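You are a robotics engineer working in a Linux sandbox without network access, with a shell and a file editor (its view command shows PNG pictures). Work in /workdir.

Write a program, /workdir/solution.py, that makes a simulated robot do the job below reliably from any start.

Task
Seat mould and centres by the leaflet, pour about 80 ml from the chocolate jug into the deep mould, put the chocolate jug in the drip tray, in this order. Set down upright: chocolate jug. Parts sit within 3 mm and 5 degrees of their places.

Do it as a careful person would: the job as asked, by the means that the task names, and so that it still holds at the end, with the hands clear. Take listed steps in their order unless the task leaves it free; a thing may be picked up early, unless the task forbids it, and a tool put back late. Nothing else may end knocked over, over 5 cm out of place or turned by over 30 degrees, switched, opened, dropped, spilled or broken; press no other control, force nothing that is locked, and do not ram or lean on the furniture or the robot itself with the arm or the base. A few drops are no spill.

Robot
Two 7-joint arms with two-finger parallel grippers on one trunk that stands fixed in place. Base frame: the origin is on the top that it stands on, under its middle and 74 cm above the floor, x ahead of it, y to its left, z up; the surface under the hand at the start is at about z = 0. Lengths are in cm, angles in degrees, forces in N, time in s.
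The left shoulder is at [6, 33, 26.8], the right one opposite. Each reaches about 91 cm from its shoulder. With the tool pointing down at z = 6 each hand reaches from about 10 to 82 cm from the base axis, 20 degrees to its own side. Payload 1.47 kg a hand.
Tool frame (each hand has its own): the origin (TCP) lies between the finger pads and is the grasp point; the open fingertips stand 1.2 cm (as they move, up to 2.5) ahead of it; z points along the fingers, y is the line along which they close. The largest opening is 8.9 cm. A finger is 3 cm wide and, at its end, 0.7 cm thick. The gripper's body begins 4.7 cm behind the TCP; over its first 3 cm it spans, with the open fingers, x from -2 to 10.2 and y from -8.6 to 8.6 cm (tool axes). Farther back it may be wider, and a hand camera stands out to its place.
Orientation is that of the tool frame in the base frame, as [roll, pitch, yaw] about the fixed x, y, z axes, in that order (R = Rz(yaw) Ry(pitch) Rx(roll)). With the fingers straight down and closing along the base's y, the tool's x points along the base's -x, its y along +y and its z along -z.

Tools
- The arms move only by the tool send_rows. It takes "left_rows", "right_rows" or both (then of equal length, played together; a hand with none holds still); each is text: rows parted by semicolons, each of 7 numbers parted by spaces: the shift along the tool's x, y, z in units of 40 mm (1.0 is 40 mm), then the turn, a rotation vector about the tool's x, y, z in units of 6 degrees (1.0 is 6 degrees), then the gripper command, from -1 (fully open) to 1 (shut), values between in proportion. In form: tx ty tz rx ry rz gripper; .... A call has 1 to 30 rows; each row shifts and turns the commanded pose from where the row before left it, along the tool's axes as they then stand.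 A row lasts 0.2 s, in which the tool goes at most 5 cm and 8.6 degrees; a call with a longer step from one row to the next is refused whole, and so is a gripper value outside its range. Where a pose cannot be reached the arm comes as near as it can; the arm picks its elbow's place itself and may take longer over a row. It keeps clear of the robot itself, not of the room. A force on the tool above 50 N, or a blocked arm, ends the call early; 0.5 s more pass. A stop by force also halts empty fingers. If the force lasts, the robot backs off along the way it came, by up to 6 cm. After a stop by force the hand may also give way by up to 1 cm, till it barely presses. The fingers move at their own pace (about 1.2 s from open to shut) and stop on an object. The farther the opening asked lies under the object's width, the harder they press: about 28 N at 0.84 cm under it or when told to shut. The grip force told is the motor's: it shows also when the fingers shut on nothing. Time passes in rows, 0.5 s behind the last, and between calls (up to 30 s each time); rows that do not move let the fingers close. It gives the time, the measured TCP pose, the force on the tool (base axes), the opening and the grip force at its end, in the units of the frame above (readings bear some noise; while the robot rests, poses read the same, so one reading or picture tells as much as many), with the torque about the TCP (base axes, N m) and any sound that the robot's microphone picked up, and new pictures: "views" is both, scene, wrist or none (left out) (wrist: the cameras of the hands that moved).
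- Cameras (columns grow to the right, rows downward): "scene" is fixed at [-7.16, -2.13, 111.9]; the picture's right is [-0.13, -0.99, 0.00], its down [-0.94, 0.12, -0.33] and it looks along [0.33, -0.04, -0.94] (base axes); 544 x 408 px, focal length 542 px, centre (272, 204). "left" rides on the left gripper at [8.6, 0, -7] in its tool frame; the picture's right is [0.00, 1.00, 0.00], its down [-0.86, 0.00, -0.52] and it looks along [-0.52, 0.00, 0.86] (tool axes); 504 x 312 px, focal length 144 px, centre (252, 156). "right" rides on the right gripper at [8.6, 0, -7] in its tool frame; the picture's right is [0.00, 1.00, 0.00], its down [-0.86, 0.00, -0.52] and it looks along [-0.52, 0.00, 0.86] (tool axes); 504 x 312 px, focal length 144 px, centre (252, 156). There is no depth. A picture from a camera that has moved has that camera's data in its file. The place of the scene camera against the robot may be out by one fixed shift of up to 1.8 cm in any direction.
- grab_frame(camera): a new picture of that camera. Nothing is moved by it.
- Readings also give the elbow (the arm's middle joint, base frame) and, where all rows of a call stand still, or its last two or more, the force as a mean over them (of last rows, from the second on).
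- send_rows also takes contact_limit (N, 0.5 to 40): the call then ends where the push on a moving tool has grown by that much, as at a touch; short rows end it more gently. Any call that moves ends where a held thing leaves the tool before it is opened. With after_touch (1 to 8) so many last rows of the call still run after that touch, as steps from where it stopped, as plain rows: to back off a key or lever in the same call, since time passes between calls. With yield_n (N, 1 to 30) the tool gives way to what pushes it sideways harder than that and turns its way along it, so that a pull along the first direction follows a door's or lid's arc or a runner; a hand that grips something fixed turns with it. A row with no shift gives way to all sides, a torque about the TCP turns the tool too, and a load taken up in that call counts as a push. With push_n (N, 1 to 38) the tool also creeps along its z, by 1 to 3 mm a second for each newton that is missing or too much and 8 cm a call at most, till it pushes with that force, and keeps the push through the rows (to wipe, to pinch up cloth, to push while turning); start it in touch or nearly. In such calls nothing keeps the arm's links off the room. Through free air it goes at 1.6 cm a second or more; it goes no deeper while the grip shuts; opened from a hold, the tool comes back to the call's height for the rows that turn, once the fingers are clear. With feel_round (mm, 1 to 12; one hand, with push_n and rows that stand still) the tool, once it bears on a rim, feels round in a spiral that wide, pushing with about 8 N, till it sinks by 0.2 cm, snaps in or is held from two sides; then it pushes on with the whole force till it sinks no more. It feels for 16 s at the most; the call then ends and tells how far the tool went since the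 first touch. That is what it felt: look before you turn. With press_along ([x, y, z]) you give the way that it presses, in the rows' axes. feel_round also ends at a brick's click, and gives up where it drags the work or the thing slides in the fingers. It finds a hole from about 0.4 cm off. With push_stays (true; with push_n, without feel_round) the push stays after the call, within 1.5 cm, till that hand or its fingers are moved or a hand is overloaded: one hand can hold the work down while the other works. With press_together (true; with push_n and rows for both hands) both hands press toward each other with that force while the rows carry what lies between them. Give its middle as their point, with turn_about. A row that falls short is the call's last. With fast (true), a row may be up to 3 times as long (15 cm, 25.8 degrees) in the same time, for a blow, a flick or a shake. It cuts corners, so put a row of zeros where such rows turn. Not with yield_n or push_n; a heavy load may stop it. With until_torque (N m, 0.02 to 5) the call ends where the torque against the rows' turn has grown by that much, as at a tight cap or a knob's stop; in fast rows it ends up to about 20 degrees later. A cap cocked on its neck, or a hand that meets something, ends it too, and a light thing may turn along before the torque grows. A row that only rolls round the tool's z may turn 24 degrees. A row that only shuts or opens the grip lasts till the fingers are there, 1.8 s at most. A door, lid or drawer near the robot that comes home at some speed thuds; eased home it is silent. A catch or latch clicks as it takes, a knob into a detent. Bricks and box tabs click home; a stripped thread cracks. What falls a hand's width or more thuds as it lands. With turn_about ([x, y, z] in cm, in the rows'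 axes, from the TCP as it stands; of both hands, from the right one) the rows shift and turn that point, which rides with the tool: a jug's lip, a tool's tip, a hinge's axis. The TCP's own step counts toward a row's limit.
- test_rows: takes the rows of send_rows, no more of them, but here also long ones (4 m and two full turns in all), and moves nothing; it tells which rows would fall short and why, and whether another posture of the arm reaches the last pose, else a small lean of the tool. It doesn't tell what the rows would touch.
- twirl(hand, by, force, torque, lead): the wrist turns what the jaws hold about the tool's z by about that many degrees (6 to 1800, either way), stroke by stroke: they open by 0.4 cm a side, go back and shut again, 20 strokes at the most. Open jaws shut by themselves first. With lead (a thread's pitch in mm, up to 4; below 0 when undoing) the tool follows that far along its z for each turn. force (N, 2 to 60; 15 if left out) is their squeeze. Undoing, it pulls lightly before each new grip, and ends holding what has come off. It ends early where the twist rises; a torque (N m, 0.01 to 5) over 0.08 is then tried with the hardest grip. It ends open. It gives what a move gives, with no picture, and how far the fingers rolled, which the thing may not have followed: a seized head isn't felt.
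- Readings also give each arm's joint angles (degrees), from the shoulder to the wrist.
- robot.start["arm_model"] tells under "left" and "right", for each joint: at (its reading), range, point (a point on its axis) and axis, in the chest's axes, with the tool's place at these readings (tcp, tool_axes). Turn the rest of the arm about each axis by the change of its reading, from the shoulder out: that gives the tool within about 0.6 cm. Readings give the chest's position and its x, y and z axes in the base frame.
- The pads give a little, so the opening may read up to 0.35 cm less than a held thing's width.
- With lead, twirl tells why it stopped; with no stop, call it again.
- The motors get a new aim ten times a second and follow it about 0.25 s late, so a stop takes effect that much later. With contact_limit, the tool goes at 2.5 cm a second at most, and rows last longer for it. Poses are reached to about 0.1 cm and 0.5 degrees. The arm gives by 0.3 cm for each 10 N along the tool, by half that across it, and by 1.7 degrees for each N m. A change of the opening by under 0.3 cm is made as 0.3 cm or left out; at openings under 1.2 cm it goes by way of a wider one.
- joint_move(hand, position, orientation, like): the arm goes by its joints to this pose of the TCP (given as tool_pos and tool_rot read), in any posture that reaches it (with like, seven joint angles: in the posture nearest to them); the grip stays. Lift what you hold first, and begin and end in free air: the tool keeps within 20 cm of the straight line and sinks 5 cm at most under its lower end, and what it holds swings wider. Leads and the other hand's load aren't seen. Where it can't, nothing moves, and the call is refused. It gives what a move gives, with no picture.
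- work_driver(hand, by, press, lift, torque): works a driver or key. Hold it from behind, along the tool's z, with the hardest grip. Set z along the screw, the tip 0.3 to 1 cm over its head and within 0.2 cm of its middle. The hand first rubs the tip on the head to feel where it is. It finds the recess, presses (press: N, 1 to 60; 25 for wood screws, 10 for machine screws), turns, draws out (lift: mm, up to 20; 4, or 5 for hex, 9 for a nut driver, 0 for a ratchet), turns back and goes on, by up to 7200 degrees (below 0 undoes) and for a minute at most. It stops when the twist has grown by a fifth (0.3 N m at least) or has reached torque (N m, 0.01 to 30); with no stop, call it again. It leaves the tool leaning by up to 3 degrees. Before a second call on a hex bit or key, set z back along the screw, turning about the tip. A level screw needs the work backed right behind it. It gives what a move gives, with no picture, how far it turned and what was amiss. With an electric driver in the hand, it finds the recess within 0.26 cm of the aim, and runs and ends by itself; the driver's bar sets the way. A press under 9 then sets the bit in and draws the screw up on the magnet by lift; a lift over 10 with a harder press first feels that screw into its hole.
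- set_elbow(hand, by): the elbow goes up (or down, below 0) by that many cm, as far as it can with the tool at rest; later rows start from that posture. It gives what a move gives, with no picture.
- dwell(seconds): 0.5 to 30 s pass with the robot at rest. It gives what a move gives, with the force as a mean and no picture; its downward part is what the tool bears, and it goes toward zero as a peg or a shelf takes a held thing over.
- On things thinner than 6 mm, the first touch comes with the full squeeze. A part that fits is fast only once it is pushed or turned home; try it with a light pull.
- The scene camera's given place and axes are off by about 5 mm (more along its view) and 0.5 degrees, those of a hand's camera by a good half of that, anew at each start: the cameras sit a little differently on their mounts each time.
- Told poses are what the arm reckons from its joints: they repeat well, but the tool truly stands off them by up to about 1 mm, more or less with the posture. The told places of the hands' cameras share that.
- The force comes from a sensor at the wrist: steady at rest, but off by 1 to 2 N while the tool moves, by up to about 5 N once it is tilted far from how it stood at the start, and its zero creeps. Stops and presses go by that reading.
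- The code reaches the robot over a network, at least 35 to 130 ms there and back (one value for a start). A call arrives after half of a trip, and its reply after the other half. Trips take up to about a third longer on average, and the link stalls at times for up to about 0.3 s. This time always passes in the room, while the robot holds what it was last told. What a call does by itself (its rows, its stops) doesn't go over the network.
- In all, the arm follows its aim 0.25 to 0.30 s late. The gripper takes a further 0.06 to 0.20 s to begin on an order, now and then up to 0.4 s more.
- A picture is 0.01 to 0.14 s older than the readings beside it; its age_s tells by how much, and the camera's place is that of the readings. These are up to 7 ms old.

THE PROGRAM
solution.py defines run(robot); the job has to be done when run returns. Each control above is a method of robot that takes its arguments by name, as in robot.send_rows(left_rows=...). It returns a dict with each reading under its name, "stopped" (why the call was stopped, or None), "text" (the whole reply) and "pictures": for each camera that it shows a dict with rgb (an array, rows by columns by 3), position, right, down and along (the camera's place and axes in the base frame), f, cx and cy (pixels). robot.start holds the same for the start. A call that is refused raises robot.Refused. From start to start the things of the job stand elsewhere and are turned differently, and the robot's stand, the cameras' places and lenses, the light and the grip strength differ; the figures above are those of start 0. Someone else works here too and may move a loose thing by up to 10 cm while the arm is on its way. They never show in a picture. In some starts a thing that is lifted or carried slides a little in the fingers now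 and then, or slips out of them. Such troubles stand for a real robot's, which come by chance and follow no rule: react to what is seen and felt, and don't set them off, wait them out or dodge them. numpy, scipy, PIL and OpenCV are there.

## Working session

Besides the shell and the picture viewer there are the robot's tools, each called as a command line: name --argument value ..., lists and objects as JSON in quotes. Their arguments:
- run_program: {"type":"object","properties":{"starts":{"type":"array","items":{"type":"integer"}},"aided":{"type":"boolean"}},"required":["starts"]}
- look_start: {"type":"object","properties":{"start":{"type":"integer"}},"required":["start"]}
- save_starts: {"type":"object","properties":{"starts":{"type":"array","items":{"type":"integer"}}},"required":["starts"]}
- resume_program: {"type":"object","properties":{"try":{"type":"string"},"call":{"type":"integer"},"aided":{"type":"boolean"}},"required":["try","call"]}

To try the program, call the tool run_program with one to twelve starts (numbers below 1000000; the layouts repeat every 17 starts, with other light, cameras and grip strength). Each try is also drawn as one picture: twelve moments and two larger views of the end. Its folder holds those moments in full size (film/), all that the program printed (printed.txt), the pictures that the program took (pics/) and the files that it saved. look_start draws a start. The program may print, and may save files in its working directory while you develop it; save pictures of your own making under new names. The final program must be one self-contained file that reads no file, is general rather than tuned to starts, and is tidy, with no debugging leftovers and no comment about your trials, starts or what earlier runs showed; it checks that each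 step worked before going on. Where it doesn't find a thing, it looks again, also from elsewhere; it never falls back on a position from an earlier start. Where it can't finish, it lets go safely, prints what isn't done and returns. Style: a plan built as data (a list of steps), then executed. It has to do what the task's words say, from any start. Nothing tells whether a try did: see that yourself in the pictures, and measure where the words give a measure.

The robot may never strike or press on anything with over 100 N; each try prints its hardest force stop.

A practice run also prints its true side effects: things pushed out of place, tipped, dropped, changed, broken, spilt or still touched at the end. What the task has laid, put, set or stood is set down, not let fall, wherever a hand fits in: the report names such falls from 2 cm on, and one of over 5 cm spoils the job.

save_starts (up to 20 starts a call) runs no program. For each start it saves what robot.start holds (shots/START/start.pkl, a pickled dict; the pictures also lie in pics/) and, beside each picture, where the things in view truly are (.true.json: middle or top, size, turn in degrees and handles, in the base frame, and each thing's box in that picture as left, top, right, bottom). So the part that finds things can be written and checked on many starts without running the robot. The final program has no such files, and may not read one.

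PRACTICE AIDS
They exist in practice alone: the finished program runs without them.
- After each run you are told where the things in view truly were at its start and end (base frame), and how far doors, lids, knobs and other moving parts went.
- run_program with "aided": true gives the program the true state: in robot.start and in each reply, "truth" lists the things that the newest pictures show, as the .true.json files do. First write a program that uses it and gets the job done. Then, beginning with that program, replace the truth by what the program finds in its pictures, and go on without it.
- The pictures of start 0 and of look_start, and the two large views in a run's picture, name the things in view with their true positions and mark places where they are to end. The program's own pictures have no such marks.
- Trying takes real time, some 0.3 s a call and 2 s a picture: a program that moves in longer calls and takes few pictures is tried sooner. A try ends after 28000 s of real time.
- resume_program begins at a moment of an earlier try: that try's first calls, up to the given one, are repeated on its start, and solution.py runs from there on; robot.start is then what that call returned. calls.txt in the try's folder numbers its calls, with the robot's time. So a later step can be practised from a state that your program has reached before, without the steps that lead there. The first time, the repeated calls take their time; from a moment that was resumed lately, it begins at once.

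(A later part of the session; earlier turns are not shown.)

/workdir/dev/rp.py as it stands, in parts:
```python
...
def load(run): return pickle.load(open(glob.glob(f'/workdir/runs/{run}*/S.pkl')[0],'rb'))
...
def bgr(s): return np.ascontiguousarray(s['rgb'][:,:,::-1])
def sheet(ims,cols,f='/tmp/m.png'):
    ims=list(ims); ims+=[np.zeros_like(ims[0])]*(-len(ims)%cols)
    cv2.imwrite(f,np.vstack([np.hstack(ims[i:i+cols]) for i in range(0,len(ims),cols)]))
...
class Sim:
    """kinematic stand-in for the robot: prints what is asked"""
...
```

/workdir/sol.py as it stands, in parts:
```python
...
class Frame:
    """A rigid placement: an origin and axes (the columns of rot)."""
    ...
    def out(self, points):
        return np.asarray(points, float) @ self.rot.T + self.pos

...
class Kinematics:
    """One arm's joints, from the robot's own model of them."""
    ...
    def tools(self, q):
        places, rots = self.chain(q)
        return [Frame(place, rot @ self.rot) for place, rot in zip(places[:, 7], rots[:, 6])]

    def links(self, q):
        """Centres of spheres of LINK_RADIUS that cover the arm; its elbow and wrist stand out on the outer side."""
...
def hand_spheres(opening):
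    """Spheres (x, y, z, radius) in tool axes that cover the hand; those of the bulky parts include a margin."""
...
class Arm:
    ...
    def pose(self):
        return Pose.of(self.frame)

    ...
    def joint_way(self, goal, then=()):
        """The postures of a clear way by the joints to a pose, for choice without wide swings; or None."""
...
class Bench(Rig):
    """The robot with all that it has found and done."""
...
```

```bash
cd /workdir && cat src/32_finding.py && cat dev/rp.py && cat dev/log.py && cat src/20_things.py
```

```text
# ---------------------------------------------------------------- finding things

WHITE_HUE = np.array([-0.46, -0.70])


def ramp(value, zero, one):
    return np.clip((value - zero) / (one - zero), 0, 1)


def paleness(colours):
    """0 for the table's hue and 1 for white, whatever the shade."""
    logs = np.log(np.maximum(colours, 0.02))
    return (logs[..., :2] - logs[..., 1:]) @ WHITE_HUE / (WHITE_HUE @ WHITE_HUE)


def tint(colours):
    """0 for the table, for white and for any blend of the two; above that toward green, below toward pink."""
    return 1 - colours @ (0.735, 0.0, 0.265) / colours[..., 1]


def not_table(colours):
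    return ramp(paleness(colours), 0.25, 0.55)


def pale(colours):
    return ramp(paleness(colours), 0.4, 0.7) * ramp(colours[..., 1], 0.45, 0.75)


def dark(colours):
    return np.maximum(ramp(paleness(colours), 0.12, 0.3) * ramp(colours[..., 1], 0.8, 0.55),
                      ramp(colours[..., 1], 0.4, 0.25))


def pale_or_dark(colours):
    return np.maximum(pale(colours), dark(colours))


def pink(colours):
    colours = smoothed(colours)
    return ramp(tint(colours), -0.07, -0.14) * ramp(paleness(colours), 0.3, 0.5) * ramp(colours[..., 0], 0.25, 0.4)


def green(colours):
    colours = smoothed(colours)
    return ramp(tint(colours), 0.14, 0.22) * ramp(colours[..., 1], 0.25, 0.4)


def tan(colours):
    colours = smoothed(colours)
    return (np.interp(tint(colours), [0.015, 0.05, 0.14, 0.2], [0, 1, 1, 0]) * ramp(colours[..., 1], 0.35, 0.55)
            * np.interp(paleness(colours), [0.1, 0.25, 0.65, 0.85], [0, 1, 1, 0]))


def smoothed(image):
    return cv2.GaussianBlur(image, (0, 0), 0.7)


LOOKS = {"marzipan": green, "marshmallow": pink, "biscuit": tan}


class Chart:
    """A plan view of a rectangle of the table, or of another plane, made from pictures."""

    def __init__(self, views, low=(-12, -72), high=(108, 72), step=0.5, plane=ORIGIN):
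        self.views, self.step, self.plane = views, step, plane
        self.points = np.stack(np.meshgrid(*(np.arange(a, b, step) for a, b in zip(low, high)), [0.0],
                                           indexing="ij"), -1)[:, :, 0]

    @staticmethod
    def around(views, point, reach, step):
        return Chart(views, point[:2] - reach, point[:2] + reach, step)

    def layer(self, looks, height):
        """How well the plane at a height has some looks: the median over the views, nan where none shows it."""
        layers = []
        for view in self.views:
            pixels = view.project(self.plane.out(self.points + height * Z)).astype(np.float32)
            image = np.where(view.unhidden, view.filtered(looks), np.nan).astype(np.float32)
            layers.append(cv2.remap(image, pixels, None, cv2.INTER_LINEAR, borderValue=np.nan))
        ordered = np.sort(layers, 0)
        count = np.isfinite(ordered).sum(0)[None]
        return sum(np.take_along_axis(ordered, i, 0)[0] for i in (np.maximum(count - 1, 0) // 2, count // 2)) / 2

    def table(self):
        """The table, as far as the chart goes."""
        plain = cv2.erode((self.layer(not_table, 0.0) < 0.3).astype(np.uint8), np.ones((5, 5), np.uint8))
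        patches = cv2.findContours(plain, cv2.RETR_EXTERNAL, cv2.CHAIN_APPROX_SIMPLE)[0]
        largest = max(map(cv2.contourArea, patches))
        columns, rows = np.concatenate([p for p in patches if cv2.contourArea(p) > largest / 4])[:, 0].T
        middle, size, yaw = cv2.minAreaRect(self.points[rows, columns, :2].astype(np.float32))
        return Thing("table", Frame.level([*middle, 0], yaw), (Prism(*np.add(size, 4 * self.step), -1.0, 0.0),))

    def walls(self, table):
        """A wall behind each edge of the table beyond which something lighter than the dark floor shows."""
        layer, top = self.layer(lambda colours: colours[..., 0], 0.0), table.parts[0]
        for side, half in enumerate([top.long / 2, top.wide / 2] * 2):
            wall = Thing("wall", table.frame @ Frame.level((half + 1.2) * toward(90 * side), 90 * side), (WALL,))
            out, along, _ = np.moveaxis(wall.frame.into(self.points), -1, 0)
            strip = layer[(out > 1) & (out < 10) & (abs(along) < 35) & np.isfinite(layer)]
            if len(strip) > 200 and np.median(strip) > 0.52 and toward(wall.frame.yaw)[0] > -0.5:
                yield wall

    def match(self, layer, stencil, reach, yaws, allowed=True):
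        """The level frame at which a stencil (weights over points in its own axes) fits a layer best, and how well."""
        span = np.arange(-round(reach / self.step), round(reach / self.step) + 1) * self.step
        points = grid(span, span, [0.0]).reshape(len(span), len(span), 3)
        filled = np.nan_to_num(layer, nan=0.4).astype(np.float32)
        best = -np.inf, None
        for yaw in yaws:
            scores = cv2.filter2D(filled, -1, stencil(points @ turn(Z, yaw)), borderType=cv2.BORDER_REPLICATE)
            scores = np.where(allowed, scores, -np.inf)
            spot = np.unravel_index(scores.argmax(), scores.shape)
            if scores[spot] > best[0]:
                best = scores[spot], Frame.level(self.points[spot], yaw)
        return best[1], best[0]

    def centres(self, allowed=True, height=2.0):
        """The kind and the place of every blob that stands out like a centre, the clearest of each kind first."""
        free = np.broadcast_to(allowed, self.points.shape[:2])
        for kind, looks in LOOKS.items():
            layer = np.nan_to_num(self.layer(looks, height)).astype(np.float32)
            peaks = cv2.GaussianBlur(layer, (0, 0), 0.7 / self.step)
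            while (peaks * free).max() > 0.35:
                place = self.points.reshape(-1, 3)[(peaks * free).argmax()]
                reach = length(self.points - place)
                if (peaks * free).max() - 2 * layer[(reach > 2.0) & (reach < 3.0)].mean() > 0.25:
                    yield kind, np.average(self.points, (0, 1), layer * (reach < 1.7)) + height * Z
                free = free & (reach > 2.1 + 0.8 * (layer > 0.3))


def share(mask):
    return mask / max(mask.sum(), 1)


def flat_distance(parts, points):
    return np.min([replace(part, low=-99.0, high=99.0).distance(points) for part in parts], 0)


def patch_stencil(*parts, rim=1.5):
    """Counts a shape, above all its edge, for and the ring round it against."""
    def stencil(points):
        gap = flat_distance(parts, points)
        inside = (share(gap < -0.2) + share((gap < -0.2) & (gap > -rim))) / 2
        return inside - share((gap > 0.3) & (gap < rim + 0.3))
    return stencil


def leaflet_stencil(points):
    """The foot of the sheet: something behind a line as long as it, bare table before it and at both ends."""
    u, v = abs(points[..., 0]) - SHEET.long / 2, points[..., 1]
    behind = (v > 0.2) & (v < 3.0)
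    ends = share(behind & (u > 1.0) & (u < 4.0))
    return share(behind & (u < 0)) - 0.6 * share((u < 0) & (v < -0.2) & (v > -2.0)) - 0.4 * ends


@dataclass(frozen=True)
class Sign:
    """How a thing shows from above."""

    looks: object
    height: float
    stencil: object
    reach: float
    yaws: range
    least: float = 0.55


SIGNS = {
    "leaflet": Sign(not_table, 0.0, leaflet_stencil, 26, range(0, 360, 2), 0.7),
    "carrier": Sign(pale_or_dark, 0.5, patch_stencil(CARRIER), 18, range(0, 180, 3)),
    "board": Sign(pale, 0.8, patch_stencil(BOARD), 17, range(0, 180, 3)),
    "tray": Sign(pale, 1.0, patch_stencil(TRAY), 11, range(0, 180, 4)),
    "mould": Sign(dark, 3.0, patch_stencil(MOULD, MOULD_TABS), 15, range(0, 180, 3), 0.45),
    "jug": Sign(dark, 7.8, patch_stencil(JUG, JUG_HANDLE, rim=1.0), 8, range(0, 360, 8), 0.3),
}


def brightness(colours):
    return np.log(colours[..., 0] + colours[..., 1] + 0.1)


def redness(colours):
    return np.log((colours[..., 0] + 0.02) / (colours[..., 1] + 0.02))


def yellowness(colours):
    return np.log((colours[..., 1] + 0.02) / (colours[..., 2] + 0.02))


PRINTED_HUES = {"marshmallow": -13, "biscuit": 59, "marzipan": 110}  # bearings of (redness, yellowness) from white


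def read_leaflet(views, sheet):
    """The cavities with the kind of centre for each, in the order of the leaflet's steps."""
    chart = Chart(views, (-SHEET.long / 2 - 3, 0), (SHEET.long / 2 + 3, SHEET.wide), 0.12, sheet)
    marks = [replace(cylinder(0.4, 0, 0), x=cavity.x * DRAWING_SCALE, y=cavity.y * DRAWING_SCALE)
             for cavity in CAVITIES.values()]

    def dots(points):
        gap = flat_distance(marks, points)
        return share(gap < 0) - share((gap > 0.4) & (gap < 0.7))

    drawing, contrast = chart.match(chart.layer(brightness, 0.0), dots, 6.5, range(-6, 7, 2))
    if contrast < 0.3:
        raise Setback("the leaflet's drawing does not show")
    colours = np.stack([chart.layer(cue, 0.0) for cue in (redness, yellowness)], -1)
    colours = np.nan_to_num(colours - np.nanmedian(colours, (0, 1))).astype(np.float32)

    def kind_at(place, size, leeway):
        near = length(drawing.into(chart.points) - (*place, 0)) < leeway
        colour = max(cv2.GaussianBlur(colours, (0, 0), size / 3 / chart.step)[near], key=length, default=np.zeros(2))
        for kind, hue in PRINTED_HUES.items():
            if length(colour) > 0.15 and abs(wrap(bearing(colour) - hue)) < 24:
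                return kind
        raise Setback("the leaflet cannot be read from here")

    pattern = {cavity: kind_at((mark.x, mark.y), 0.7, 0.15) for cavity, mark in zip(CAVITIES, marks)}
    order = [kind_at(place, 1.6, 1.2) for place in STEP_ICONS]
    if set(order) != set(pattern.values()):
        raise Setback("the leaflet's steps do not match its drawing")
    return sorted(pattern.items(), key=lambda item: order.index(item[1]))
"""replay helpers for S.pkl written by dev/log.py"""
import pickle,sys,glob,os
from sol import *
np.set_printoptions(suppress=True,precision=2,linewidth=200)
def load(run): return pickle.load(open(glob.glob(f'/workdir/runs/{run}*/S.pkl')[0],'rb'))
def view(s,cam=None):
    v=View.__new__(View); v.told=Frame(*s['told']); v.focal=s['focal']; v.middle=s['middle']; v.tool=Frame(*s['tool']); v.opening=s['opening']; v.rgb=s['rgb']; v.images={}
    if cam is None: cam=Camera(); cam.error=s['error']; cam.table=s['table']
    v.camera=cam; return v
def true(s,name,pos=None):
    c=[t for t in s['truth'] or [] if name in t['name']]
    return c[0] if pos is None else min(c,key=lambda t:apart(t.get('centre',t.get('top')),pos))
class Fake:
    class Refused(Exception): pass
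    def __init__(s,n=0): s.start=pickle.load(open(f'/workdir/shots/{n}/start.pkl','rb'))
def bench_at(s,n=0):
    b=Bench(Fake(n))
    for name,pos,rot in s['things']: b.things.append(Thing(name,Frame(pos,rot),PARTS.get(name,(MOULD_REST,) if name=='rest' else (CENTRE,))))
    return b
def bgr(s): return np.ascontiguousarray(s['rgb'][:,:,::-1])
def sheet(ims,cols,f='/tmp/m.png'):
    ims=list(ims); ims+=[np.zeros_like(ims[0])]*(-len(ims)%cols)
    cv2.imwrite(f,np.vstack([np.hstack(ims[i:i+cols]) for i in range(0,len(ims),cols)]))
def label(im,t,k=1):
    im=cv2.resize(im,None,fx=k,fy=k,interpolation=cv2.INTER_CUBIC) if k!=1 else im.copy(); cv2.putText(im,str(t),(4,16),0,0.5,(0,255,255),1); return im
def crop(s,p,r=40,k=3,t=''):
    u,v=view(s).project(np.array(p,float)).round().astype(int); im=cv2.copyMakeBorder(bgr(s),300,300,300,300,0); u=np.clip(u,-200,700);v=np.clip(v,-200,500)
    return label(im[v+300-r:v+300+r,u+300-r:u+300+r],t,k)
class Sim:
    """kinematic stand-in for the robot: prints what is asked"""
    class Refused(Exception): pass
    def __init__(s,run):
        s.start=pickle.load(open(glob.glob(f'/workdir/runs/{run}*/start.pkl')[0],'rb')); s.quiet=False
    def put(s,arm,q):
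        f=arm.model.tools(np.array(q,float)[None])[0]; h=arm.hand
        r={f'{h}_tool_pos':f.pos,f'{h}_tool_rot':Rotation.from_matrix(f.rot).as_euler('xyz',degrees=True),f'{h}_joint angles':np.array(q,float),'stopped':None}
        s.b.readings.update(r); return r
    def joint_move(s,hand,position,orientation,like):
        a=s.b.arms[hand=='right']; p=Pose.of(a.model.tools(np.array(like)[None])[0])
        if not s.quiet: print(' joint',hand,np.round(like).astype(int),p.pos,f'h{p.heading:.0f} p{p.pitch:.0f} stray {a.stray(a.posture,np.array(like)):.1f}')
        return s.put(a,like)
    def send_rows(s,left_rows=None,right_rows=None,**k):
        a=s.b.arms[left_rows is None]; f=a.frame; fs=[]
        for r in (left_rows or right_rows).split(';'):
            v=np.array(r.split(),float); f=f.nudged(np.r_[v[:3]*4,v[3:6]*6]); fs.append(f)
        q=a.model.track(a.posture,fs)[-1]; p=Pose.of(f)
        if not s.quiet: print(' rows',a.hand,len(fs),q.round().astype(int),p.pos,f'h{p.heading:.0f} p{p.pitch:.0f}')
        return s.put(a,q)
    def dwell(s,seconds): return {}
def world(run,i):
    """bench as it stood at view i of a run, the other arm at home"""
    s=load(run)[i]; r=Sim(run); b=r.b=Bench(r)
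    for name,pos,rot in s['things']: b.things.append(Thing(name,Frame(pos,rot),PARTS.get(name,(MOULD_REST,) if name=='rest' else (CENTRE,))))
    b.fixtures+=[Thing('wall',Frame(*w),(WALL,)) for w in s['walls']]
    b.table=Thing('table',Frame(*s['top'][:2]),(Prism(*s['top'][2:],-1.,0.),))
    for a in b.arms:
        if a.hand==s['hand']: r.put(a,s['q']); b.active=a; a.asked=s['opening']
        else: r.put(a,a.easiest(a.home)[0])
    return b,b.active,s
# dev hook: logs calls, fits and truth; does not change behaviour
import pickle as _pk, time as _time, sys as _sys, traceback as _tb
_LOG=open('log.txt','w'); _S=[]; _B={}
np.set_printoptions(suppress=True,precision=2,linewidth=200)
def _log(*a):
    b=_B.get('b'); print(f"{b.readings['t']:6.1f}" if b else '',*a,file=_LOG,flush=True)
_call=Rig.call
def _callw(self,control,**k):
    _B['b']=self; _B['n']=_B.get('n',0)+1
    try: r=_call(self,control,**k)
    except Setback as e: _log('  REFUSED',str(e)[:60],k.get('hand'),np.round(k.get('like',0)).tolist(),np.round(k.get('position',0),1)); raise
    if r.get('truth') is not None:
        old=_B.get('truth') or []; _B['truth']=r['truth']; P=lambda t:np.array(t.get('centre',t.get('top')))
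        for t in r['truth']:
            o=min([u for u in old if u['name']==t['name']],key=lambda u:length(P(u)-P(t)),default=None); h=[a.held for a in self.arms if a.held]
            if o and len(old)==len(r['truth']) and (length(P(o)-P(t))>0.45 or abs(o.get('tilt',0)-t.get('tilt',0))>6) and not (h and h[0].name in t['name'] and length(h[0].frame.pos-P(t))<(0.45 if h[0].name in LOOKS else 5.5)): _log('    TRUTH',t['name'],P(o),o.get('tilt'),'->',P(t),t.get('tilt'))
    if control!='grab_frame':
        h=k.get('hand') or ('left' if 'left_rows' in k else 'right' if 'right_rows' in k else self.active.hand); a=self.arms[h=='right']; p=a.pose
        _log(f"  #{_B['n']} {control[:5]} {h[0]} {p.pos} h{wrap(p.heading):.0f} p{p.pitch:.0f} q{a.posture.round().astype(int).tolist() if control=='joint_move' else ''} o{a.reading('opening')} g{a.reading('grasp_force')} F{a.reading('contact_force')}",(r.get('stopped') or '').replace('the force on the tool changed by as much as was asked','TOUCH').split(';')[0],r.get('sound') or '','<'.join(_sys._getframe(i).f_code.co_name for i in (3,4,5)) if control=='send_rows' else '')
    return r
Rig.call=_callw
_look=Arm.look
def _lookw(self):
    v=_look(self); f=_sys._getframe(1); names=[]
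    while f and len(names)<3: names.append(f.f_code.co_name); f=f.f_back
    v.index=len(_S)
    _S.append(dict(tag='<'.join(names),hand=self.hand,rgb=v.rgb,told=(v.told.pos,v.told.rot),focal=v.focal,middle=v.middle,tool=(v.tool.pos,v.tool.rot),opening=v.opening,truth=_B.get('truth'),error=self.camera.error.copy(),table=self.camera.table,things=[(t.name,t.frame.pos,t.frame.rot) for t in self.rig.things],walls=[(t.frame.pos,t.frame.rot) for t in self.rig.fixtures if t.name=='wall'],top=self.rig.table and (self.rig.table.frame.pos,self.rig.table.frame.rot,self.rig.table.parts[0].long,self.rig.table.parts[0].wide),q=self.posture))
    _log(f"  #{_B['n']} look {v.index} {_S[-1]['tag']}")
    return v
Arm.look=_lookw
def _true(name,pos):
    c=[t for t in _B.get('truth') or [] if name in t['name']]
    if not c: return ''
    t=min(c,key=lambda t:apart(t.get('centre',t.get('top')),pos)); p=np.array(t.get('centre',t.get('top')))
    return f"true {p} y{t['yaw']} t{t.get('tilt')} d{(pos-p)[:2]}"
_fit=fit
def fit(shape,frame,views,*a,**k):
    F=_fit(shape,frame,views,*a,**k); n=next((n for n,s in SHAPES.items() if s is shape),None); who=_sys._getframe(1).f_code.co_name
    if n and who not in('<genexpr>','slid_jug'): _log(f"    fit {n} {[getattr(v,'index',-1) for v in views][-3:]} s{F.support:.2f}/{F.count} {F.frame.pos} y{F.frame.yaw:.1f} t{F.frame.tilt:.1f} moved{F.frame.pos-frame.pos}",_true(n.split()[-1],F.frame.pos))
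    return F
def _wrap(name,after=None):
    f=globals()[name]
    def g(*a,**k):
        r=f(*a,**k); _log('   ',name,after(r,*a) if after else r); return r
    globals()[name]=g
_wrap('pinch',lambda r,b,a,c:f"{c.name} {a.asked} {a.reading('grasp_force')}"); _wrap("contents"); _wrap("gauge"); _wrap('seat_miss',lambda r,b,c,cav:f"{r:.2f} {b['mould'].frame.into(c.frame.pos)-seat(cav)}"); _wrap('mould_is_seated'); _wrap('tilt_keeping')
_meas=Bench.measure
def _measw(self,t,views,*a,**k):
    global best_of
    keep=best_of; got=[]; f0=t.frame
    def bo(fits): got.append(keep(fits)); return got[-1]
    best_of=bo
    try: r=_meas(self,t,views,*a,**k)
    finally: best_of=keep
    F=got[-1]; _log(f"    fit {t.name} {[getattr(v,'index',-1) for v in views][-3:]} s{F.support:.2f}/{F.count} {F.frame.pos} y{F.frame.yaw:.1f} t{F.frame.tilt:.1f} moved{F.frame.pos-f0.pos}",_true(t.name,F.frame.pos)); return r
Bench.measure=_measw
_oj=Bench.orient_jug
def _ojw(self,v): _oj(self,v); f=self['jug'].frame; _log(f'    oriented {f.pos} {f.yaw:.0f}',_true('jug',f.pos))
Bench.orient_jug=_ojw
_sj=Arm.sight_jug
def _sjw(self):
    global slid_jug
    keep=slid_jug; got=[]
    def sj(*a): got.append(keep(*a)); return got[-1]
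    slid_jug=sj; f0=self.held.frame
    try: return _sj(self)
    finally:
        slid_jug=keep
        if got: F=got[-1]; t=[t for t in _B.get('truth') or [] if 'jug' in t['name']]; _log(f"    sight s{F.support:.2f}/{F.count} {F.frame.pos} t{F.frame.tilt:.0f} moved{F.frame.pos-f0.pos}", t and f"true {np.array(t[0].get('centre',t[0].get('top')))} t{t[0].get('tilt')}")
Arm.sight_jug=_sjw
_study=Bench.study
def _studyw(self,c):
    r=_study(self,c); _log('    studied',c.name,c.frame.pos,f'tilt {c.frame.tilt:.0f} axis {bearing(c.frame.rot[:,2]):.0f}',_true(c.name,c.frame.pos),len(self.centres)); return r
Bench.study=_studyw
_co=carry_out
def carry_out(bench,step):
    _B['b']=bench; _log('STEP',step.text,f"(call {_B.get('n',0)})")
    if _B.get('stop') and _B['stop'] in step.text: return False
    return _co(bench,step)
_rec=recover
def recover(bench):
    _log('SETBACK',_sys.exc_info()[1]); _rec(bench)
_run=run
def run(robot):
    t0=_time.time(); c0=_time.process_time()
    try: _run(robot)
    finally:
        _pk.dump({k:v for k,v in robot.start.items() if k!='pictures'},open('start.pkl','wb')); _pk.dump(_S,open('S.pkl','wb')); print(f"real {_time.time()-t0:.0f} cpu {_time.process_time()-c0:.0f} pics {len(_S)}")
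# ---------------------------------------------------------------- the things and the hand


@dataclass(frozen=True)
class Prism:
    """A rounded rectangle about (x, y), drawn out from low to high; a cylinder if the corners take up the sides."""

    long: float
    wide: float
    low: float
    high: float
    corner: float = 0.0
    x: float = 0.0
    y: float = 0.0

    @property
    def core(self):
        return np.array([self.long, self.wide]) / 2 - self.corner

    def distance(self, points):
        """Signed distance from the surface, negative inside."""
        over = abs(points[..., :2] - (self.x, self.y)) - self.core
        side = length(np.maximum(over, 0)) + np.minimum(over.max(-1), 0) - self.corner
        cap = np.maximum(self.low - points[..., 2], points[..., 2] - self.high)
        return np.hypot(np.maximum(side, 0), np.maximum(cap, 0)) + np.minimum(np.maximum(side, cap), 0)

    def outline(self, step):
        """Points round the rectangle at z = 0, anticlockwise, and their outward normals."""
        corners = np.array([[1, -1], [1, 1], [-1, 1], [-1, -1], [1, -1]]) * self.core
        points, headings = [], []
        for side, (a, b) in enumerate(zip(corners, corners[1:])):
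            straight, bent = round(length(b - a) / step), round(self.corner * np.pi / 2 / step)
            points += [a + (b - a) * (i + 0.5) / straight for i in range(straight)] + [b] * bent
            headings += [90.0 * side] * straight + [90 * (side + (i + 0.5) / bent) for i in range(bent)]
        normals = toward(np.array(headings))
        return np.pad(np.array(points) + (self.x, self.y), ((0, 0), (0, 1))) + self.corner * normals, normals

    def skin(self, step):
        """Points on the lower and upper edge."""
        points = self.outline(step)[0]
        return np.concatenate([points + self.low * Z, points + self.high * Z])


def cylinder(radius, low, high):
    return Prism(2 * radius, 2 * radius, low, high, radius)


@dataclass(eq=False)
class Thing:
    name: str
    frame: Frame
    parts: tuple

    @cached_property
    def radius(self):
        return max(length(np.array([abs(p.x) + p.long / 2, abs(p.y) + p.wide / 2, max(-p.low, p.high)]))
                   for p in self.parts)

    def distance(self, points):
        local = self.frame.into(points)
        return np.min([part.distance(local) for part in self.parts], 0)


TABLE = "table"
CENTRE = cylinder(1.05, -1.0, 1.0)
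BOARD = Prism(22.0, 17.0, 0.0, 0.8, 0.3)
TRAY = Prism(12.0, 10.0, 0.0, 1.35, 2.0)
TRAY_FLOOR = 0.4
CARRIER = Prism(25.0, 17.0, 0.0, 0.55)
CARRIER_BARS = Prism(21.4, 14.0, 0.0, 1.4)
MOULD = Prism(19.8, 12.0, 0.0, 1.9)
MOULD_SQUASH = 0.86  # its width in a firm grip, as a share
MOULD_TABS = Prism(23.8, 3.5, 1.6, 1.9, 1.0)
MOULD_REST = Prism(19.4, 12.0, 0.0, 2.0)
CAVITY = Prism(3.8, 2.8, 0.35, 1.5)
CAVITIES = {(row, column): replace(CAVITY, x=4.6 * (column - 1.5), y=3.6 * (1 - row))
            for row in range(3) for column in range(4)}
JUG = cylinder(2.85, 0.0, 8.5)
JUG_BORE, JUG_FLOOR, SPOUT_LENGTH = 2.78, 0.1, 0.84
JUG_NARROWING = (0.0, 1.2), (2.64, JUG_BORE)  # heights, and the bore's radius at each
JUG_SPOUT = Prism(2.0, 2.0, 7.0, 8.5, 1.0, x=2.7)
JUG_HANDLE = Prism(3.6, 0.8, 2.4, 7.8, x=-4.6)
SHEET = Prism(42.0, 29.7, -0.1, 0.0, y=14.85)
SHEET_LEAN = Frame(np.zeros(3), turn(X, 61))
DRAWING_SCALE = 0.555  # of the leaflet's view from above
STEP_ICONS = ((-3.9, 19.4), (6.1, 19.6), (-24.1, 6.3))  # from the middle of that view
SHEET_STAND = Prism(42.0, 29.7, -14.0, 0.0, y=14.85)
WALL = Prism(60.0, 400.0, 0.0, 200.0, x=30.0)
TRUNK = (cylinder(5.2, 0, 8), Prism(17.4, 6.2, 7.8, 10.6, 0.5, x=-1.5), Prism(20.0, 5.0, 10, 110, 2.0, x=-8.0))
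ARM_BASE = (cylinder(6.6, 0, 2), cylinder(5.2, 0, 32))

MOULD_WALLS = (replace(MOULD, high=CAVITY.high),
               *(replace(MOULD, wide=0.4, y=side * 5.8) for side in (1, -1)),
               *(replace(MOULD_TABS, long=2.4, x=side * 10.7) for side in (1, -1)),
               *(replace(MOULD, long=0.4, x=side * 9.7) for side in (1, -1)))
PARTS = {"board": (BOARD,), "tray": (TRAY,), "carrier": (CARRIER, CARRIER_BARS), "mould": MOULD_WALLS,
         "jug": (JUG, JUG_SPOUT, JUG_HANDLE), "leaflet": (SHEET_STAND,)}

LINK_RADIUS = 5.0
FULL_OPENING = 8.89
FINGER_WIDTH = 3.0
CAMERA_PLACE = np.array([8.6, 0.0, -7.0])
SIGHT_LINE = turn(Y, -10) @ Z


def fingertip(opening):
    """How far the fingertips stand ahead of the TCP."""
    return float(np.interp(opening, [0.0, 2.0, 3.2, 4.4, 5.7, FULL_OPENING], [2.53, 2.54, 2.49, 2.38, 2.18, 1.25]))


def grid(xs, ys, zs, *rest):
    return np.array([(*point, *rest) for point in itertools.product(xs, ys, zs)], float)


def hand_spheres(opening):
    """Spheres (x, y, z, radius) in tool axes that cover the hand; those of the bulky parts include a margin."""
    tip, inner = fingertip(opening), opening / 2
    across = np.linspace(-FINGER_WIDTH / 2, FINGER_WIDTH / 2, 5)
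    finger = np.concatenate([grid(across, [inner, inner + 0.7], [tip, tip - 0.9], 0.0),
                             grid(across[::2], [inner + 0.1, inner + 1.2], [tip - 2.0, tip - 3.4], 0.1),
                             grid([-0.8, 0.8], [inner + 1.5], [tip - 5.0], 1.3),
                             grid([-0.6, 0.6], [inner / 2 + 4.0], [-4.6], 1.6)])
    return np.concatenate([finger, finger * [1, -1, 1, 1],
                           grid([0], np.linspace(-6.6, 6.6, 7), [-7.0], 2.7),
                           [(8.6, 0, -7.2, 2.9), (7.0, 0, -10.0, 2.0), (5.5, 0, -13.0, 2.0)],
                           grid([0], [-2.5, 2.5], [-10.5], 4.0),
                           grid([-5.5], [-1.4, 0, 1.4], [-8.2, -10.0, -11.8], 0.4),
                           grid([0], [0], [-15.0, -19.0, -24.0], LINK_RADIUS)])
```

```bash
cd /workdir && cat src/55_handling.py | sed -n 1,200p; ls runs | tail -15; cat runs/058_start7046/calls.txt | head -30; cat runs/058_start7046/log.txt | head -40
```

```text
# ---------------------------------------------------------------- handling any thing

CARRYING_HEIGHT = 4.2  # of a load's underside: just clear of the centres
JUG_CARRYING_HEIGHT = 2.6  # just clear of the tray, so that the jug goes round the mould
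OPENINGS = {"mould": 5.6, "jug": FULL_OPENING, **dict.fromkeys(LOOKS, 3.4)}


def underside(thing, frame):
    return min(frame.out(part.skin(0.4))[:, 2].min() for part in thing.parts)


def holding_at(frame, hold):
    """The pose in which a hand with some hold has its load at a frame."""
    return Pose.of(frame @ hold.inverse())


def aloft(arm, pose):
    """The pose straight above another in which the load is at carrying height."""
    height = JUG_CARRYING_HEIGHT if arm.has_jug else CARRYING_HEIGHT
    return pose.raised(max(height - underside(arm.held, pose.frame @ arm.hold), 1.5))


def check_grip(arm):
    if not arm.is_gripping():
        raise Setback(f"the {arm.held.name} is not in the {arm.hand} hand")


def lift(arm):
    arm.line(aloft(arm, arm.pose), GENTLE)
    check_grip(arm)


def bring(arm, pose):
    """Takes the load to carrying height above a pose."""
    arm.go(aloft(arm, pose), [pose], STEADY if arm.held.name in LOOKS else GENTLE)
    check_grip(arm)


def lower(arm, pose, force=4.0, leeway=0.8):
    """Lowers the load until it is borne, which has to be at about that pose."""
    light, height = arm.held.name in LOOKS, pose.frame.out(arm.hold.pos)[2]
    touched = arm.feel(pose.raised(-0.03 if light else -0.6), force)
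    if arm.has_jug:
        arm.measure_jug()
    if arm.held.frame.pos[2] > height + leeway or not (touched or light):
        raise Setback(f"the {arm.held.name} did not come to rest where it should")


def set_down(arm, pose):
    bring(arm, pose)
    lower(arm, pose, leeway=0.5 if arm.has_jug else 0.8)
    arm.let_go(OPENINGS[arm.held.name])
    arm.withdraw()


def resting_poses(bench, arm, thing, hold, pitch, clearance, twists):
    """A few poses in which a hand could set a thing down on a handy free place, the nearest first."""
    places = [place for place in bench.free_places(thing.frame.pos, clearance, thing)
              if 32 < apart(place, arm.model.shoulder) < 62]
    poses = (pose_with(hold.pos, place, arm.azimuth(place) + twist, pitch)
             for place, twist in itertools.product(places[:90:3], twists))
    poses = (pose.raised(-underside(thing, pose.frame @ hold)) for pose in poses)
    opening = OPENINGS[thing.name]
    roomy = (pose for pose in poses if arm.room([pose.frame], opening, (thing, TABLE)) > TRAVEL_ROOM)
    return list(itertools.islice((pose for pose in roomy if arm.toil(pose, opening, (thing,)) < 2.8), 16))


def handiest(bench, arm, poses):
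    """The first of some poses to which the load can be carried without going high; untried ones come first."""
    poses = sorted(poses, key=lambda pose: bench.uses(arm, pose))
    low = (pose for ceiling in (12, 16) for pose in poses if arm.row_way(aloft(arm, pose), [pose], ceiling))
    best = next(low, poses[0])
    bench.note_choice(arm, best)
    return best


def put_back(bench, arm):
    """Sets the load down where it came from; the jug rather right where it is, or else on a free place near by."""
    thing, poses = arm.held, []
    if arm.has_jug:
        arm.measure_jug()
        below = holding_at(Frame.level(at_height(thing.frame.pos, 0), thing.frame.yaw), arm.hold)
        if arm.room([below.frame], touching=(TABLE,)) > 1.2 and arm.toil(below, FULL_OPENING, (thing,), 0.3) < np.inf:
            poses.append(below)
        poses += resting_poses(bench, arm, thing, arm.hold, below.pitch, 7.5, (arm.twist(below), 0))
    arm.withdraw()
    set_down(arm, handiest(bench, arm, [*poses, holding_at(arm.origin, arm.hold)]))


def recover(bench):
    """After a setback: puts what is still held back where it came from and frees the hands."""
    for arm in bench.arms:
        thing = arm.held
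        for _ in range(3):
            if arm.held and arm.is_gripping():
                with suppress(Setback):
                    put_back(bench, arm)
        if arm.held and arm.is_gripping():
            with suppress(Setback):
                arm.feel(arm.pose.raised(-underside(thing, thing.frame) - 0.3), 3.0)
        with suppress(Setback):
            if arm.held:
                arm.let_go(OPENINGS[thing.name])
                rest = bench.floor(thing.frame.pos) + 1 if thing.name in LOOKS else 0.0
                thing.frame = Frame.level(at_height(thing.frame.pos, rest), thing.frame.yaw)
            arm.withdraw()
050_start5018
050_start5019
050_start5020
051_start5014
051_start5017
058_start7002
058_start7003
058_start7007
058_start7026
058_start7029
058_start7046
058_start7068
058_start7094
058_start7098
058_start7113
1 0.1 s grab_frame
2 0.1 s grab_frame
3 1.7 s joint_move
4 1.8 s grab_frame
5 1.8 s grab_frame
6 2.9 s joint_move
7 3.0 s grab_frame
8 3.1 s grab_frame
9 4.2 s joint_move
10 4.2 s grab_frame
11 4.3 s grab_frame
12 5.4 s joint_move
13 7.3 s joint_move
14 8.7 s joint_move
15 9.8 s joint_move
16 10.9 s joint_move
   0.0 STEP find the things on the table (call 0)
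   0.0   #1 look 0 survey<carry_out<carry_out
   0.0   #2 look 1 survey<carry_out<carry_out
   1.7   #3 joint l [49.59 38.12 34.98] h178 p-8 q[68, 44, -117, 105, 56, 107, 131] o8.88 g0.1 F[0.2, 0.2, 0.0] stopped (left hand): the arm was blocked (hand on something outside)  
   1.7 SETBACK the left arm was stopped: stopped (left hand): the arm was blocked (hand on something outside); the commanded pose is now the measured one
   1.7   #4 look 2 survey<carry_out<carry_out
   1.7   #5 look 3 survey<carry_out<carry_out
   2.9   #6 joint l [49.8  38.24 34.27] h177 p-7 q[68, 44, -116, 105, 55, 106, 130] o8.88 g0.1 F[0.1, -0.2, 0.2] stopped (left hand): the arm was blocked (hand on something outside)  
   2.9 SETBACK the left arm was stopped: stopped (left hand): the arm was blocked (hand on something outside); the commanded pose is now the measured one
   2.9   #7 look 4 survey<carry_out<carry_out
   2.9   #8 look 5 survey<carry_out<carry_out
   4.2   #9 joint l [49.97 38.46 34.05] h176 p-7 q[68, 44, -115, 105, 55, 105, 129] o8.88 g0.0 F[0.0, -0.2, 0.1] stopped (left hand): the arm was blocked  
   4.2 SETBACK the left arm was stopped: stopped (left hand): the arm was blocked; the commanded pose is now the measured one
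   4.2   #10 look 6 survey<carry_out<carry_out
   4.2   #11 look 7 survey<carry_out<carry_out
   5.4   #12 joint l [50.08 38.58 33.79] h176 p-7 q[67, 44, -115, 105, 55, 105, 129] o8.88 g0.1 F[0.2, -0.1, 0.1] stopped (left hand): the arm was blocked  
   5.4 SETBACK the left arm was stopped: stopped (left hand): the arm was blocked; the commanded pose is now the measured one
   5.4 STEP take the hands clear (call 12)
   7.3   #13 joint l [50.07 37.58 33.3 ] h176 p-6 q[69, 45, -115, 106, 55, 105, 129] o8.88 g0.0 F[0.0, 0.0, 0.0] stopped (left hand): the arm was blocked  
   7.3 SETBACK the left arm was stopped: stopped (left hand): the arm was blocked; the commanded pose is now the measured one
   8.7   #14 joint l [50.04 38.88 30.09] h174 p-3 q[66, 43, -108, 107, 52, 102, 127] o8.88 g0.1 F[0.2, -0.1, 0.0] stopped (left hand): the arm was blocked (hand on something outside)  
   8.7 SETBACK the left arm was stopped: stopped (left hand): the arm was blocked (hand on something outside); the commanded pose is now the measured one
   9.8   #15 joint l [50.21 38.15 30.39] h172 p-4 q[66, 41, -108, 106, 52, 102, 126] o8.88 g0.1 F[-0.1, 0.4, -0.5] stopped (left hand): the arm was blocked (hand on something outside)  
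   9.8 SETBACK the left arm was stopped: stopped (left hand): the arm was blocked (hand on something outside); the commanded pose is now the measured one
  10.9   #16 joint l [50.39 37.29 30.8 ] h171 p-5 q[67, 40, -108, 106, 53, 103, 126] o8.88 g0.0 F[0.0, -0.1, 0.0] stopped (left hand): the arm was blocked (hand on something outside)  
  10.9 SETBACK the left arm was stopped: stopped (left hand): the arm was blocked (hand on something outside); the commanded pose is now the measured one
```

```bash
cd /workdir && ls runs/058_start7046 runs/058_start7046/film; ./py - <<'E'
from rp import *
fs=sorted(glob.glob('/workdir/runs/058_start7046/film/*'))
ims=[cv2.imread(f) for f in fs]
print([i.shape for i in ims])
S=load('058_start7046')
a=[cv2.resize(ims[i],(544,408)) for i in (0,3,len(ims)-1)]
b=[cv2.resize(bgr(S[i]),(544,408)) for i in (0,1,2)]
sheet(a+b,3)
r=Sim('058_start7046'); bb=r.b=Bench(r); arm=bb.arms[0]
print(arm.posture, arm.home_posture, arm.pose.pos, arm.pose.heading, arm.pose.pitch)
w=arm.joint_way(arm.home); print(w)
for q in np.linspace(arm.posture,w[0],12):
    f=arm.model.tools(q[None])[0]; sp=hand_spheres(8.89); p=f.out(sp[:,:3])
    L=arm.model.links(q[None])[0]
    print(q.round(), f.pos, 'hand maxy', (p[:,1]+sp[:,3]).max().round(1), 'link maxy', (L[:,1]+5).max().round(1))
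E
```

```text
runs/058_start7046:
S.pkl
calls.txt
film
film.png
log.txt
pics
printed.txt
solution.py
start.pkl

runs/058_start7046/film:
00_0s.png
01_0s.png
02_5s.png
03_5s.png
04_5s.png
05_5s.png
06_11s.png
07_11s.png
08_11s.png
09_11s.png
10_11s.png
11_11s.png
[(400, 640, 3), (400, 640, 3), (400, 640, 3), (400, 640, 3), (400, 640, 3), (400, 640, 3), (400, 640, 3), (400, 640, 3), (400, 640, 3), (400, 640, 3), (400, 640, 3), (400, 640, 3)]
[  68.4   63.8 -117.4  105.8   56.   106.1  131.1] [ -0.07 -19.2    0.07 115.78   0.01  73.41   0.  ] [50.35 36.62 30.9 ] 179.9 -1.8692921869645393e-33
[array([  68.4,   33.8, -117.4,  105.8,   56. ,  106.1,  131.1]), array([  5.88, -49.28,  -4.79, 115.77,  -1.88,  73.44,   1.61]), array([  5.88, -19.28,  -4.79, 115.77,  -1.88,  73.44,   1.61])]
[  68.   64. -117.  106.   56.  106.  131.] [50.32 36.64 30.89] hand maxy 45.9 link maxy 39.5
[  68.   61. -117.  106.   56.  106.  131.] [50.25 36.83 31.5 ] hand maxy 46.4 link maxy 40.8
[  68.   58. -117.  106.   56.  106.  131.] [50.16 37.05 32.1 ] hand maxy 46.9 link maxy 42.1
[  68.   56. -117.  106.   56.  106.  131.] [50.06 37.3  32.69] hand maxy 47.5 link maxy 43.4
[  68.   53. -117.  106.   56.  106.  131.] [49.95 37.57 33.26] hand maxy 48.0 link maxy 44.8
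[  68.   50. -117.  106.   56.  106.  131.] [49.84 37.87 33.82] hand maxy 48.5 link maxy 46.1
[  68.   47. -117.  106.   56.  106.  131.] [49.71 38.19 34.37] hand maxy 49.5 link maxy 47.5
[  68.   45. -117.  106.   56.  106.  131.] [49.57 38.54 34.9 ] hand maxy 50.8 link maxy 48.9
[  68.   42. -117.  106.   56.  106.  131.] [49.42 38.91 35.4 ] hand maxy 52.2 link maxy 50.2
[  68.   39. -117.  106.   56.  106.  131.] [49.27 39.3  35.89] hand maxy 53.6 link maxy 51.6
[  68.   37. -117.  106.   56.  106.  131.] [49.11 39.71 36.36] hand maxy 54.9 link maxy 53.0
[  68.   34. -117.  106.   56.  106.  131.] [48.94 40.14 36.81] hand maxy 56.3 link maxy 54.3
```

View /tmp/m.png

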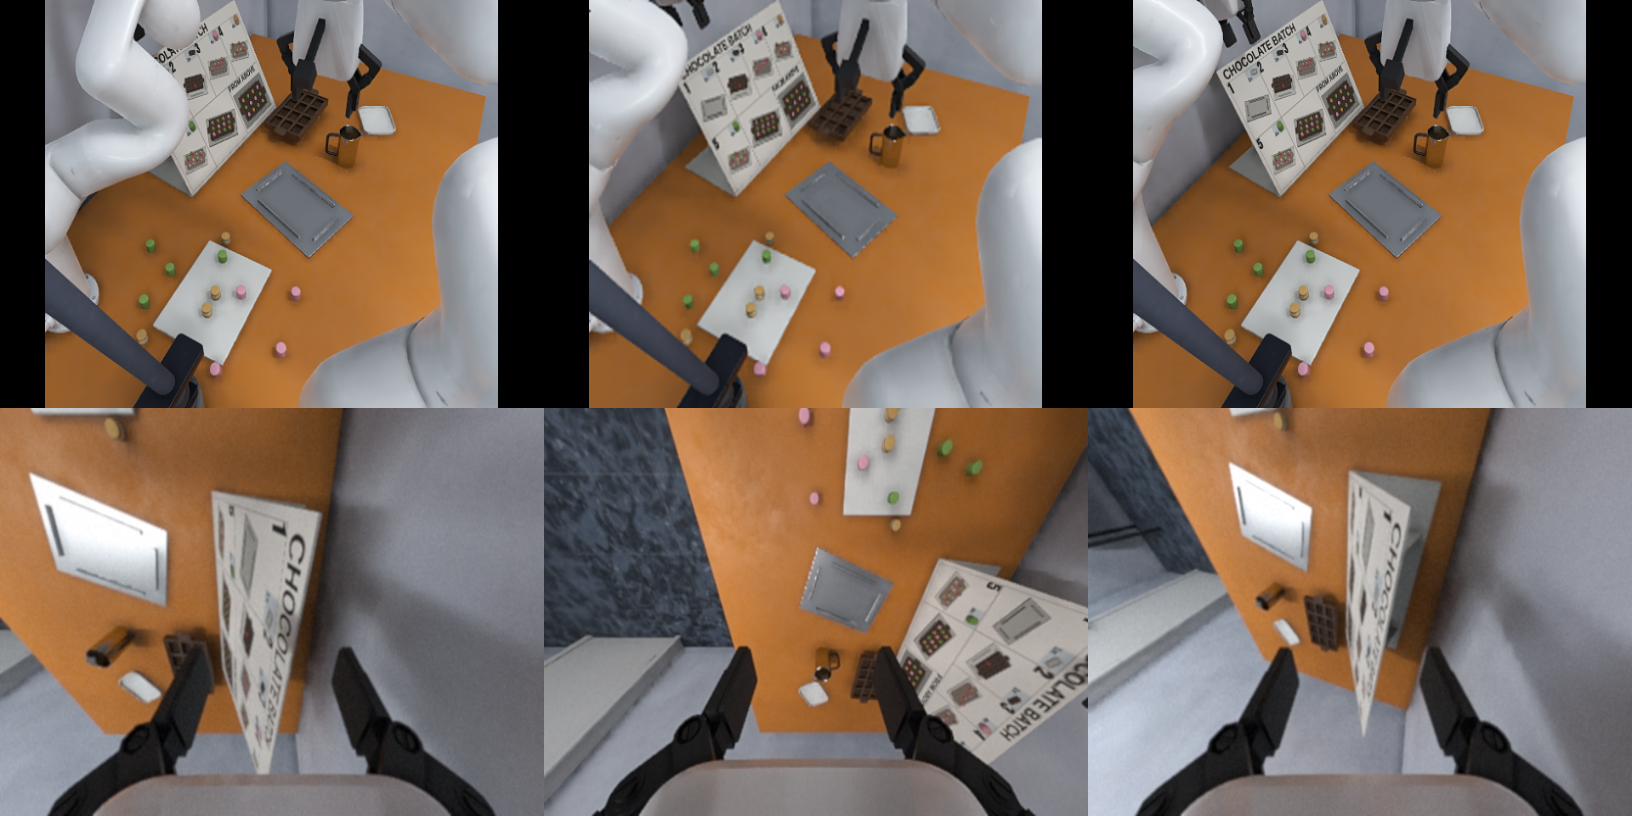

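```bash
cd /workdir && ./py - <<'E'
from rp import *
import re,json
seen={}
for d in sorted(glob.glob('/workdir/runs/0[3-5]*_start*')):
    n=int(d.split('start')[1])
    if not os.path.exists(d+'/S.pkl') or len(seen.get(n%17,[]))>=2: continue
    try: S=pickle.load(open(d+'/S.pkl','rb'))
    except Exception: continue
    if len(S)<20 or 'walls' not in S[-1] or not S[-1].get('top'): continue
    s=S[-1]; st=pickle.load(open(d+'/start.pkl','rb'))
    lf=[t for t in s['things'] if t[0]=='leaflet'][0]
    seen.setdefault(n%17,[]).append((n,[(w[0].round(1).tolist(),round(Frame(*w).yaw)) for w in s['walls']],lf[1].round(1).tolist(),round(Frame(lf[1],lf[2]).yaw), Kinematics(st,'left').shoulder.round(1).tolist()))
    if len(seen)==17 and all(len(v)>=1 for v in seen.values()) and n>7000: break
for k in sorted(seen): 
    for v in seen[k]: print(k,v)
pickle.dump(seen,open('/tmp/seen.pkl','wb'))
Z_=[]
for f in glob.glob('/workdir/shots/*/start.pkl'):
    st=pickle.load(open(f,'rb')); Z_.append((*st['left_tool_pos'],*st['right_tool_pos']))
Z_=np.array(Z_); print(len(Z_),Z_.min(0),Z_.max(0))
E
```

```text
0 (204, [([85.0, -4.3, 0.0], 0)], [56.5, -5.0, 0.0], -90, [6.0, 33.0, 26.8])
0 (306, [([85.0, -4.0, 0.0], 0)], [56.5, -5.0, 0.0], -90, [6.0, 33.0, 26.8])
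1 (205, [([84.7, -3.8, 0.0], 0)], [58.5, -7.0, 0.0], -84, [6.0, 33.0, 26.8])
1 (307, [([84.5, -4.2, 0.0], 0)], [58.5, -7.5, 0.0], -84, [6.0, 33.0, 26.8])
2 (206, [([38.2, -67.7, 0.0], -90), ([84.2, 3.0, 0.0], 0)], [59.5, 12.0, 0.0], -94, [6.0, 33.0, 26.8])
2 (342, [([38.7, -65.2, 0.0], -90), ([84.2, 4.2, 0.0], 0)], [59.0, 11.5, 0.0], -94, [6.0, 33.0, 26.8])
3 (309, [([79.7, -1.3, 0.0], 0)], [50.0, 7.0, 0.0], -88, [6.0, 33.0, 26.8])
3 (343, [([79.2, -0.3, 0.0], 0)], [49.5, 7.5, 0.0], -88, [6.0, 33.0, 26.8])
4 (310, [([39.5, -66.2, 0.0], -90), ([84.7, 3.7, 0.0], 0)], [59.5, -8.5, 0.0], -90, [6.0, 33.0, 26.8])
4 (310, [([39.5, -66.2, 0.0], -90), ([84.7, 3.7, 0.0], 0)], [59.5, -8.5, 0.0], -90, [6.0, 33.0, 26.8])
5 (311, [([47.8, 50.2, 0.0], 90)], [47.0, 24.0, 0.0], -10, [6.0, 33.0, 26.8])
5 (311, [([47.8, 49.7, 0.0], 90)], [47.0, 24.0, 0.0], -10, [6.0, 33.0, 26.8])
6 (312, [([74.7, -7.0, 0.0], 0)], [47.5, -9.5, 0.0], -82, [6.0, 33.0, 26.8])
6 (346, [([74.7, -6.8, 0.0], 0)], [47.5, -9.5, 0.0], -82, [6.0, 33.0, 26.8])
7 (347, [([85.1, -0.4, 0.0], 0)], [55.5, -1.0, 0.0], -92, [6.0, 33.0, 26.8])
7 (5005, [([84.7, -1.8, 0.0], 0)], [55.5, -0.5, 0.0], -92, [6.0, 33.0, 26.8])
8 (212, [([47.8, 50.2, 0.0], 90)], [62.0, 22.5, 0.0], -8, [6.0, 33.0, 26.8])
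8 (314, [([47.7, 50.2, 0.0], 90), ([47.7, -41.7, 0.0], -90)], [61.5, 22.5, 0.0], -6, [6.0, 33.0, 26.8])
9 (349, [([84.2, 3.7, 0.0], 0), ([38.5, -66.2, 0.0], -90)], [62.0, 8.0, 0.0], -92, [6.0, 33.0, 26.8])
9 (5007, [([84.7, 4.0, 0.0], 0), ([39.5, -65.7, 0.0], -90)], [62.0, 8.0, 0.0], -92, [6.0, 33.0, 26.8])
10 (350, [([34.2, -65.7, 0.0], -90), ([79.7, 4.0, 0.0], 0)], [52.5, 2.0, 0.0], -88, [6.0, 33.0, 26.8])
10 (350, [([34.2, -65.7, 0.0], -90), ([79.7, 4.0, 0.0], 0)], [52.5, 2.0, 0.0], -88, [6.0, 33.0, 26.8])
11 (215, [([34.7, -65.7, 0.0], -90), ([80.2, 4.0, 0.0], 0)], [52.5, -3.0, 0.0], -84, [6.0, 33.0, 26.8])
11 (317, [([34.5, -65.7, 0.0], -90), ([79.7, 4.0, 0.0], 0)], [52.0, -3.0, 0.0], -84, [6.0, 33.0, 26.8])
12 (216, [([84.7, 4.2, 0.0], 0), ([39.5, -65.2, 0.0], -90)], [59.5, -6.0, 0.0], -84, [6.0, 33.0, 26.8])
12 (318, [([38.7, -65.0, 0.0], -90), ([84.3, 4.1, 0.0], 0)], [60.0, -5.5, 0.0], -86, [6.0, 33.0, 26.8])
13 (217, [([39.0, -66.2, 0.0], -90), ([84.7, 3.7, 0.0], 0)], [61.5, 9.0, 0.0], -90, [6.0, 33.0, 26.8])
13 (319, [([39.2, -65.2, 0.0], -90), ([84.7, 4.2, 0.0], 0)], [61.5, 9.0, 0.0], -90, [6.0, 33.0, 26.8])
14 (218, [([34.2, -70.2, 0.0], -90), ([79.2, 0.5, 0.0], 0)], [55.0, -6.0, 0.0], -90, [6.0, 33.0, 26.8])
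14 (320, [([79.7, -0.0, 0.0], 0)], [55.5, -6.0, 0.0], -90, [6.0, 33.0, 26.8])
15 (219, [([84.6, -4.6, 0.0], 0)], [56.5, -14.0, 0.0], -90, [6.0, 33.0, 26.8])
15 (321, [([84.1, -4.8, 0.0], 0)], [56.5, -14.0, 0.0], -90, [6.0, 33.0, 26.8])
16 (220, [([79.3, -0.2, 0.0], -1)], [56.0, -6.0, 0.0], -84, [6.0, 33.0, 26.8])
16 (322, [([79.7, -0.0, 0.0], 0)], [55.5, -6.0, 0.0], -84, [6.0, 33.0, 26.8])
157 [ 27.3    3.31  30.9   31.67 -29.73  30.94] [52.64 66.95 41.89 52.66 -1.87 41.77]
```

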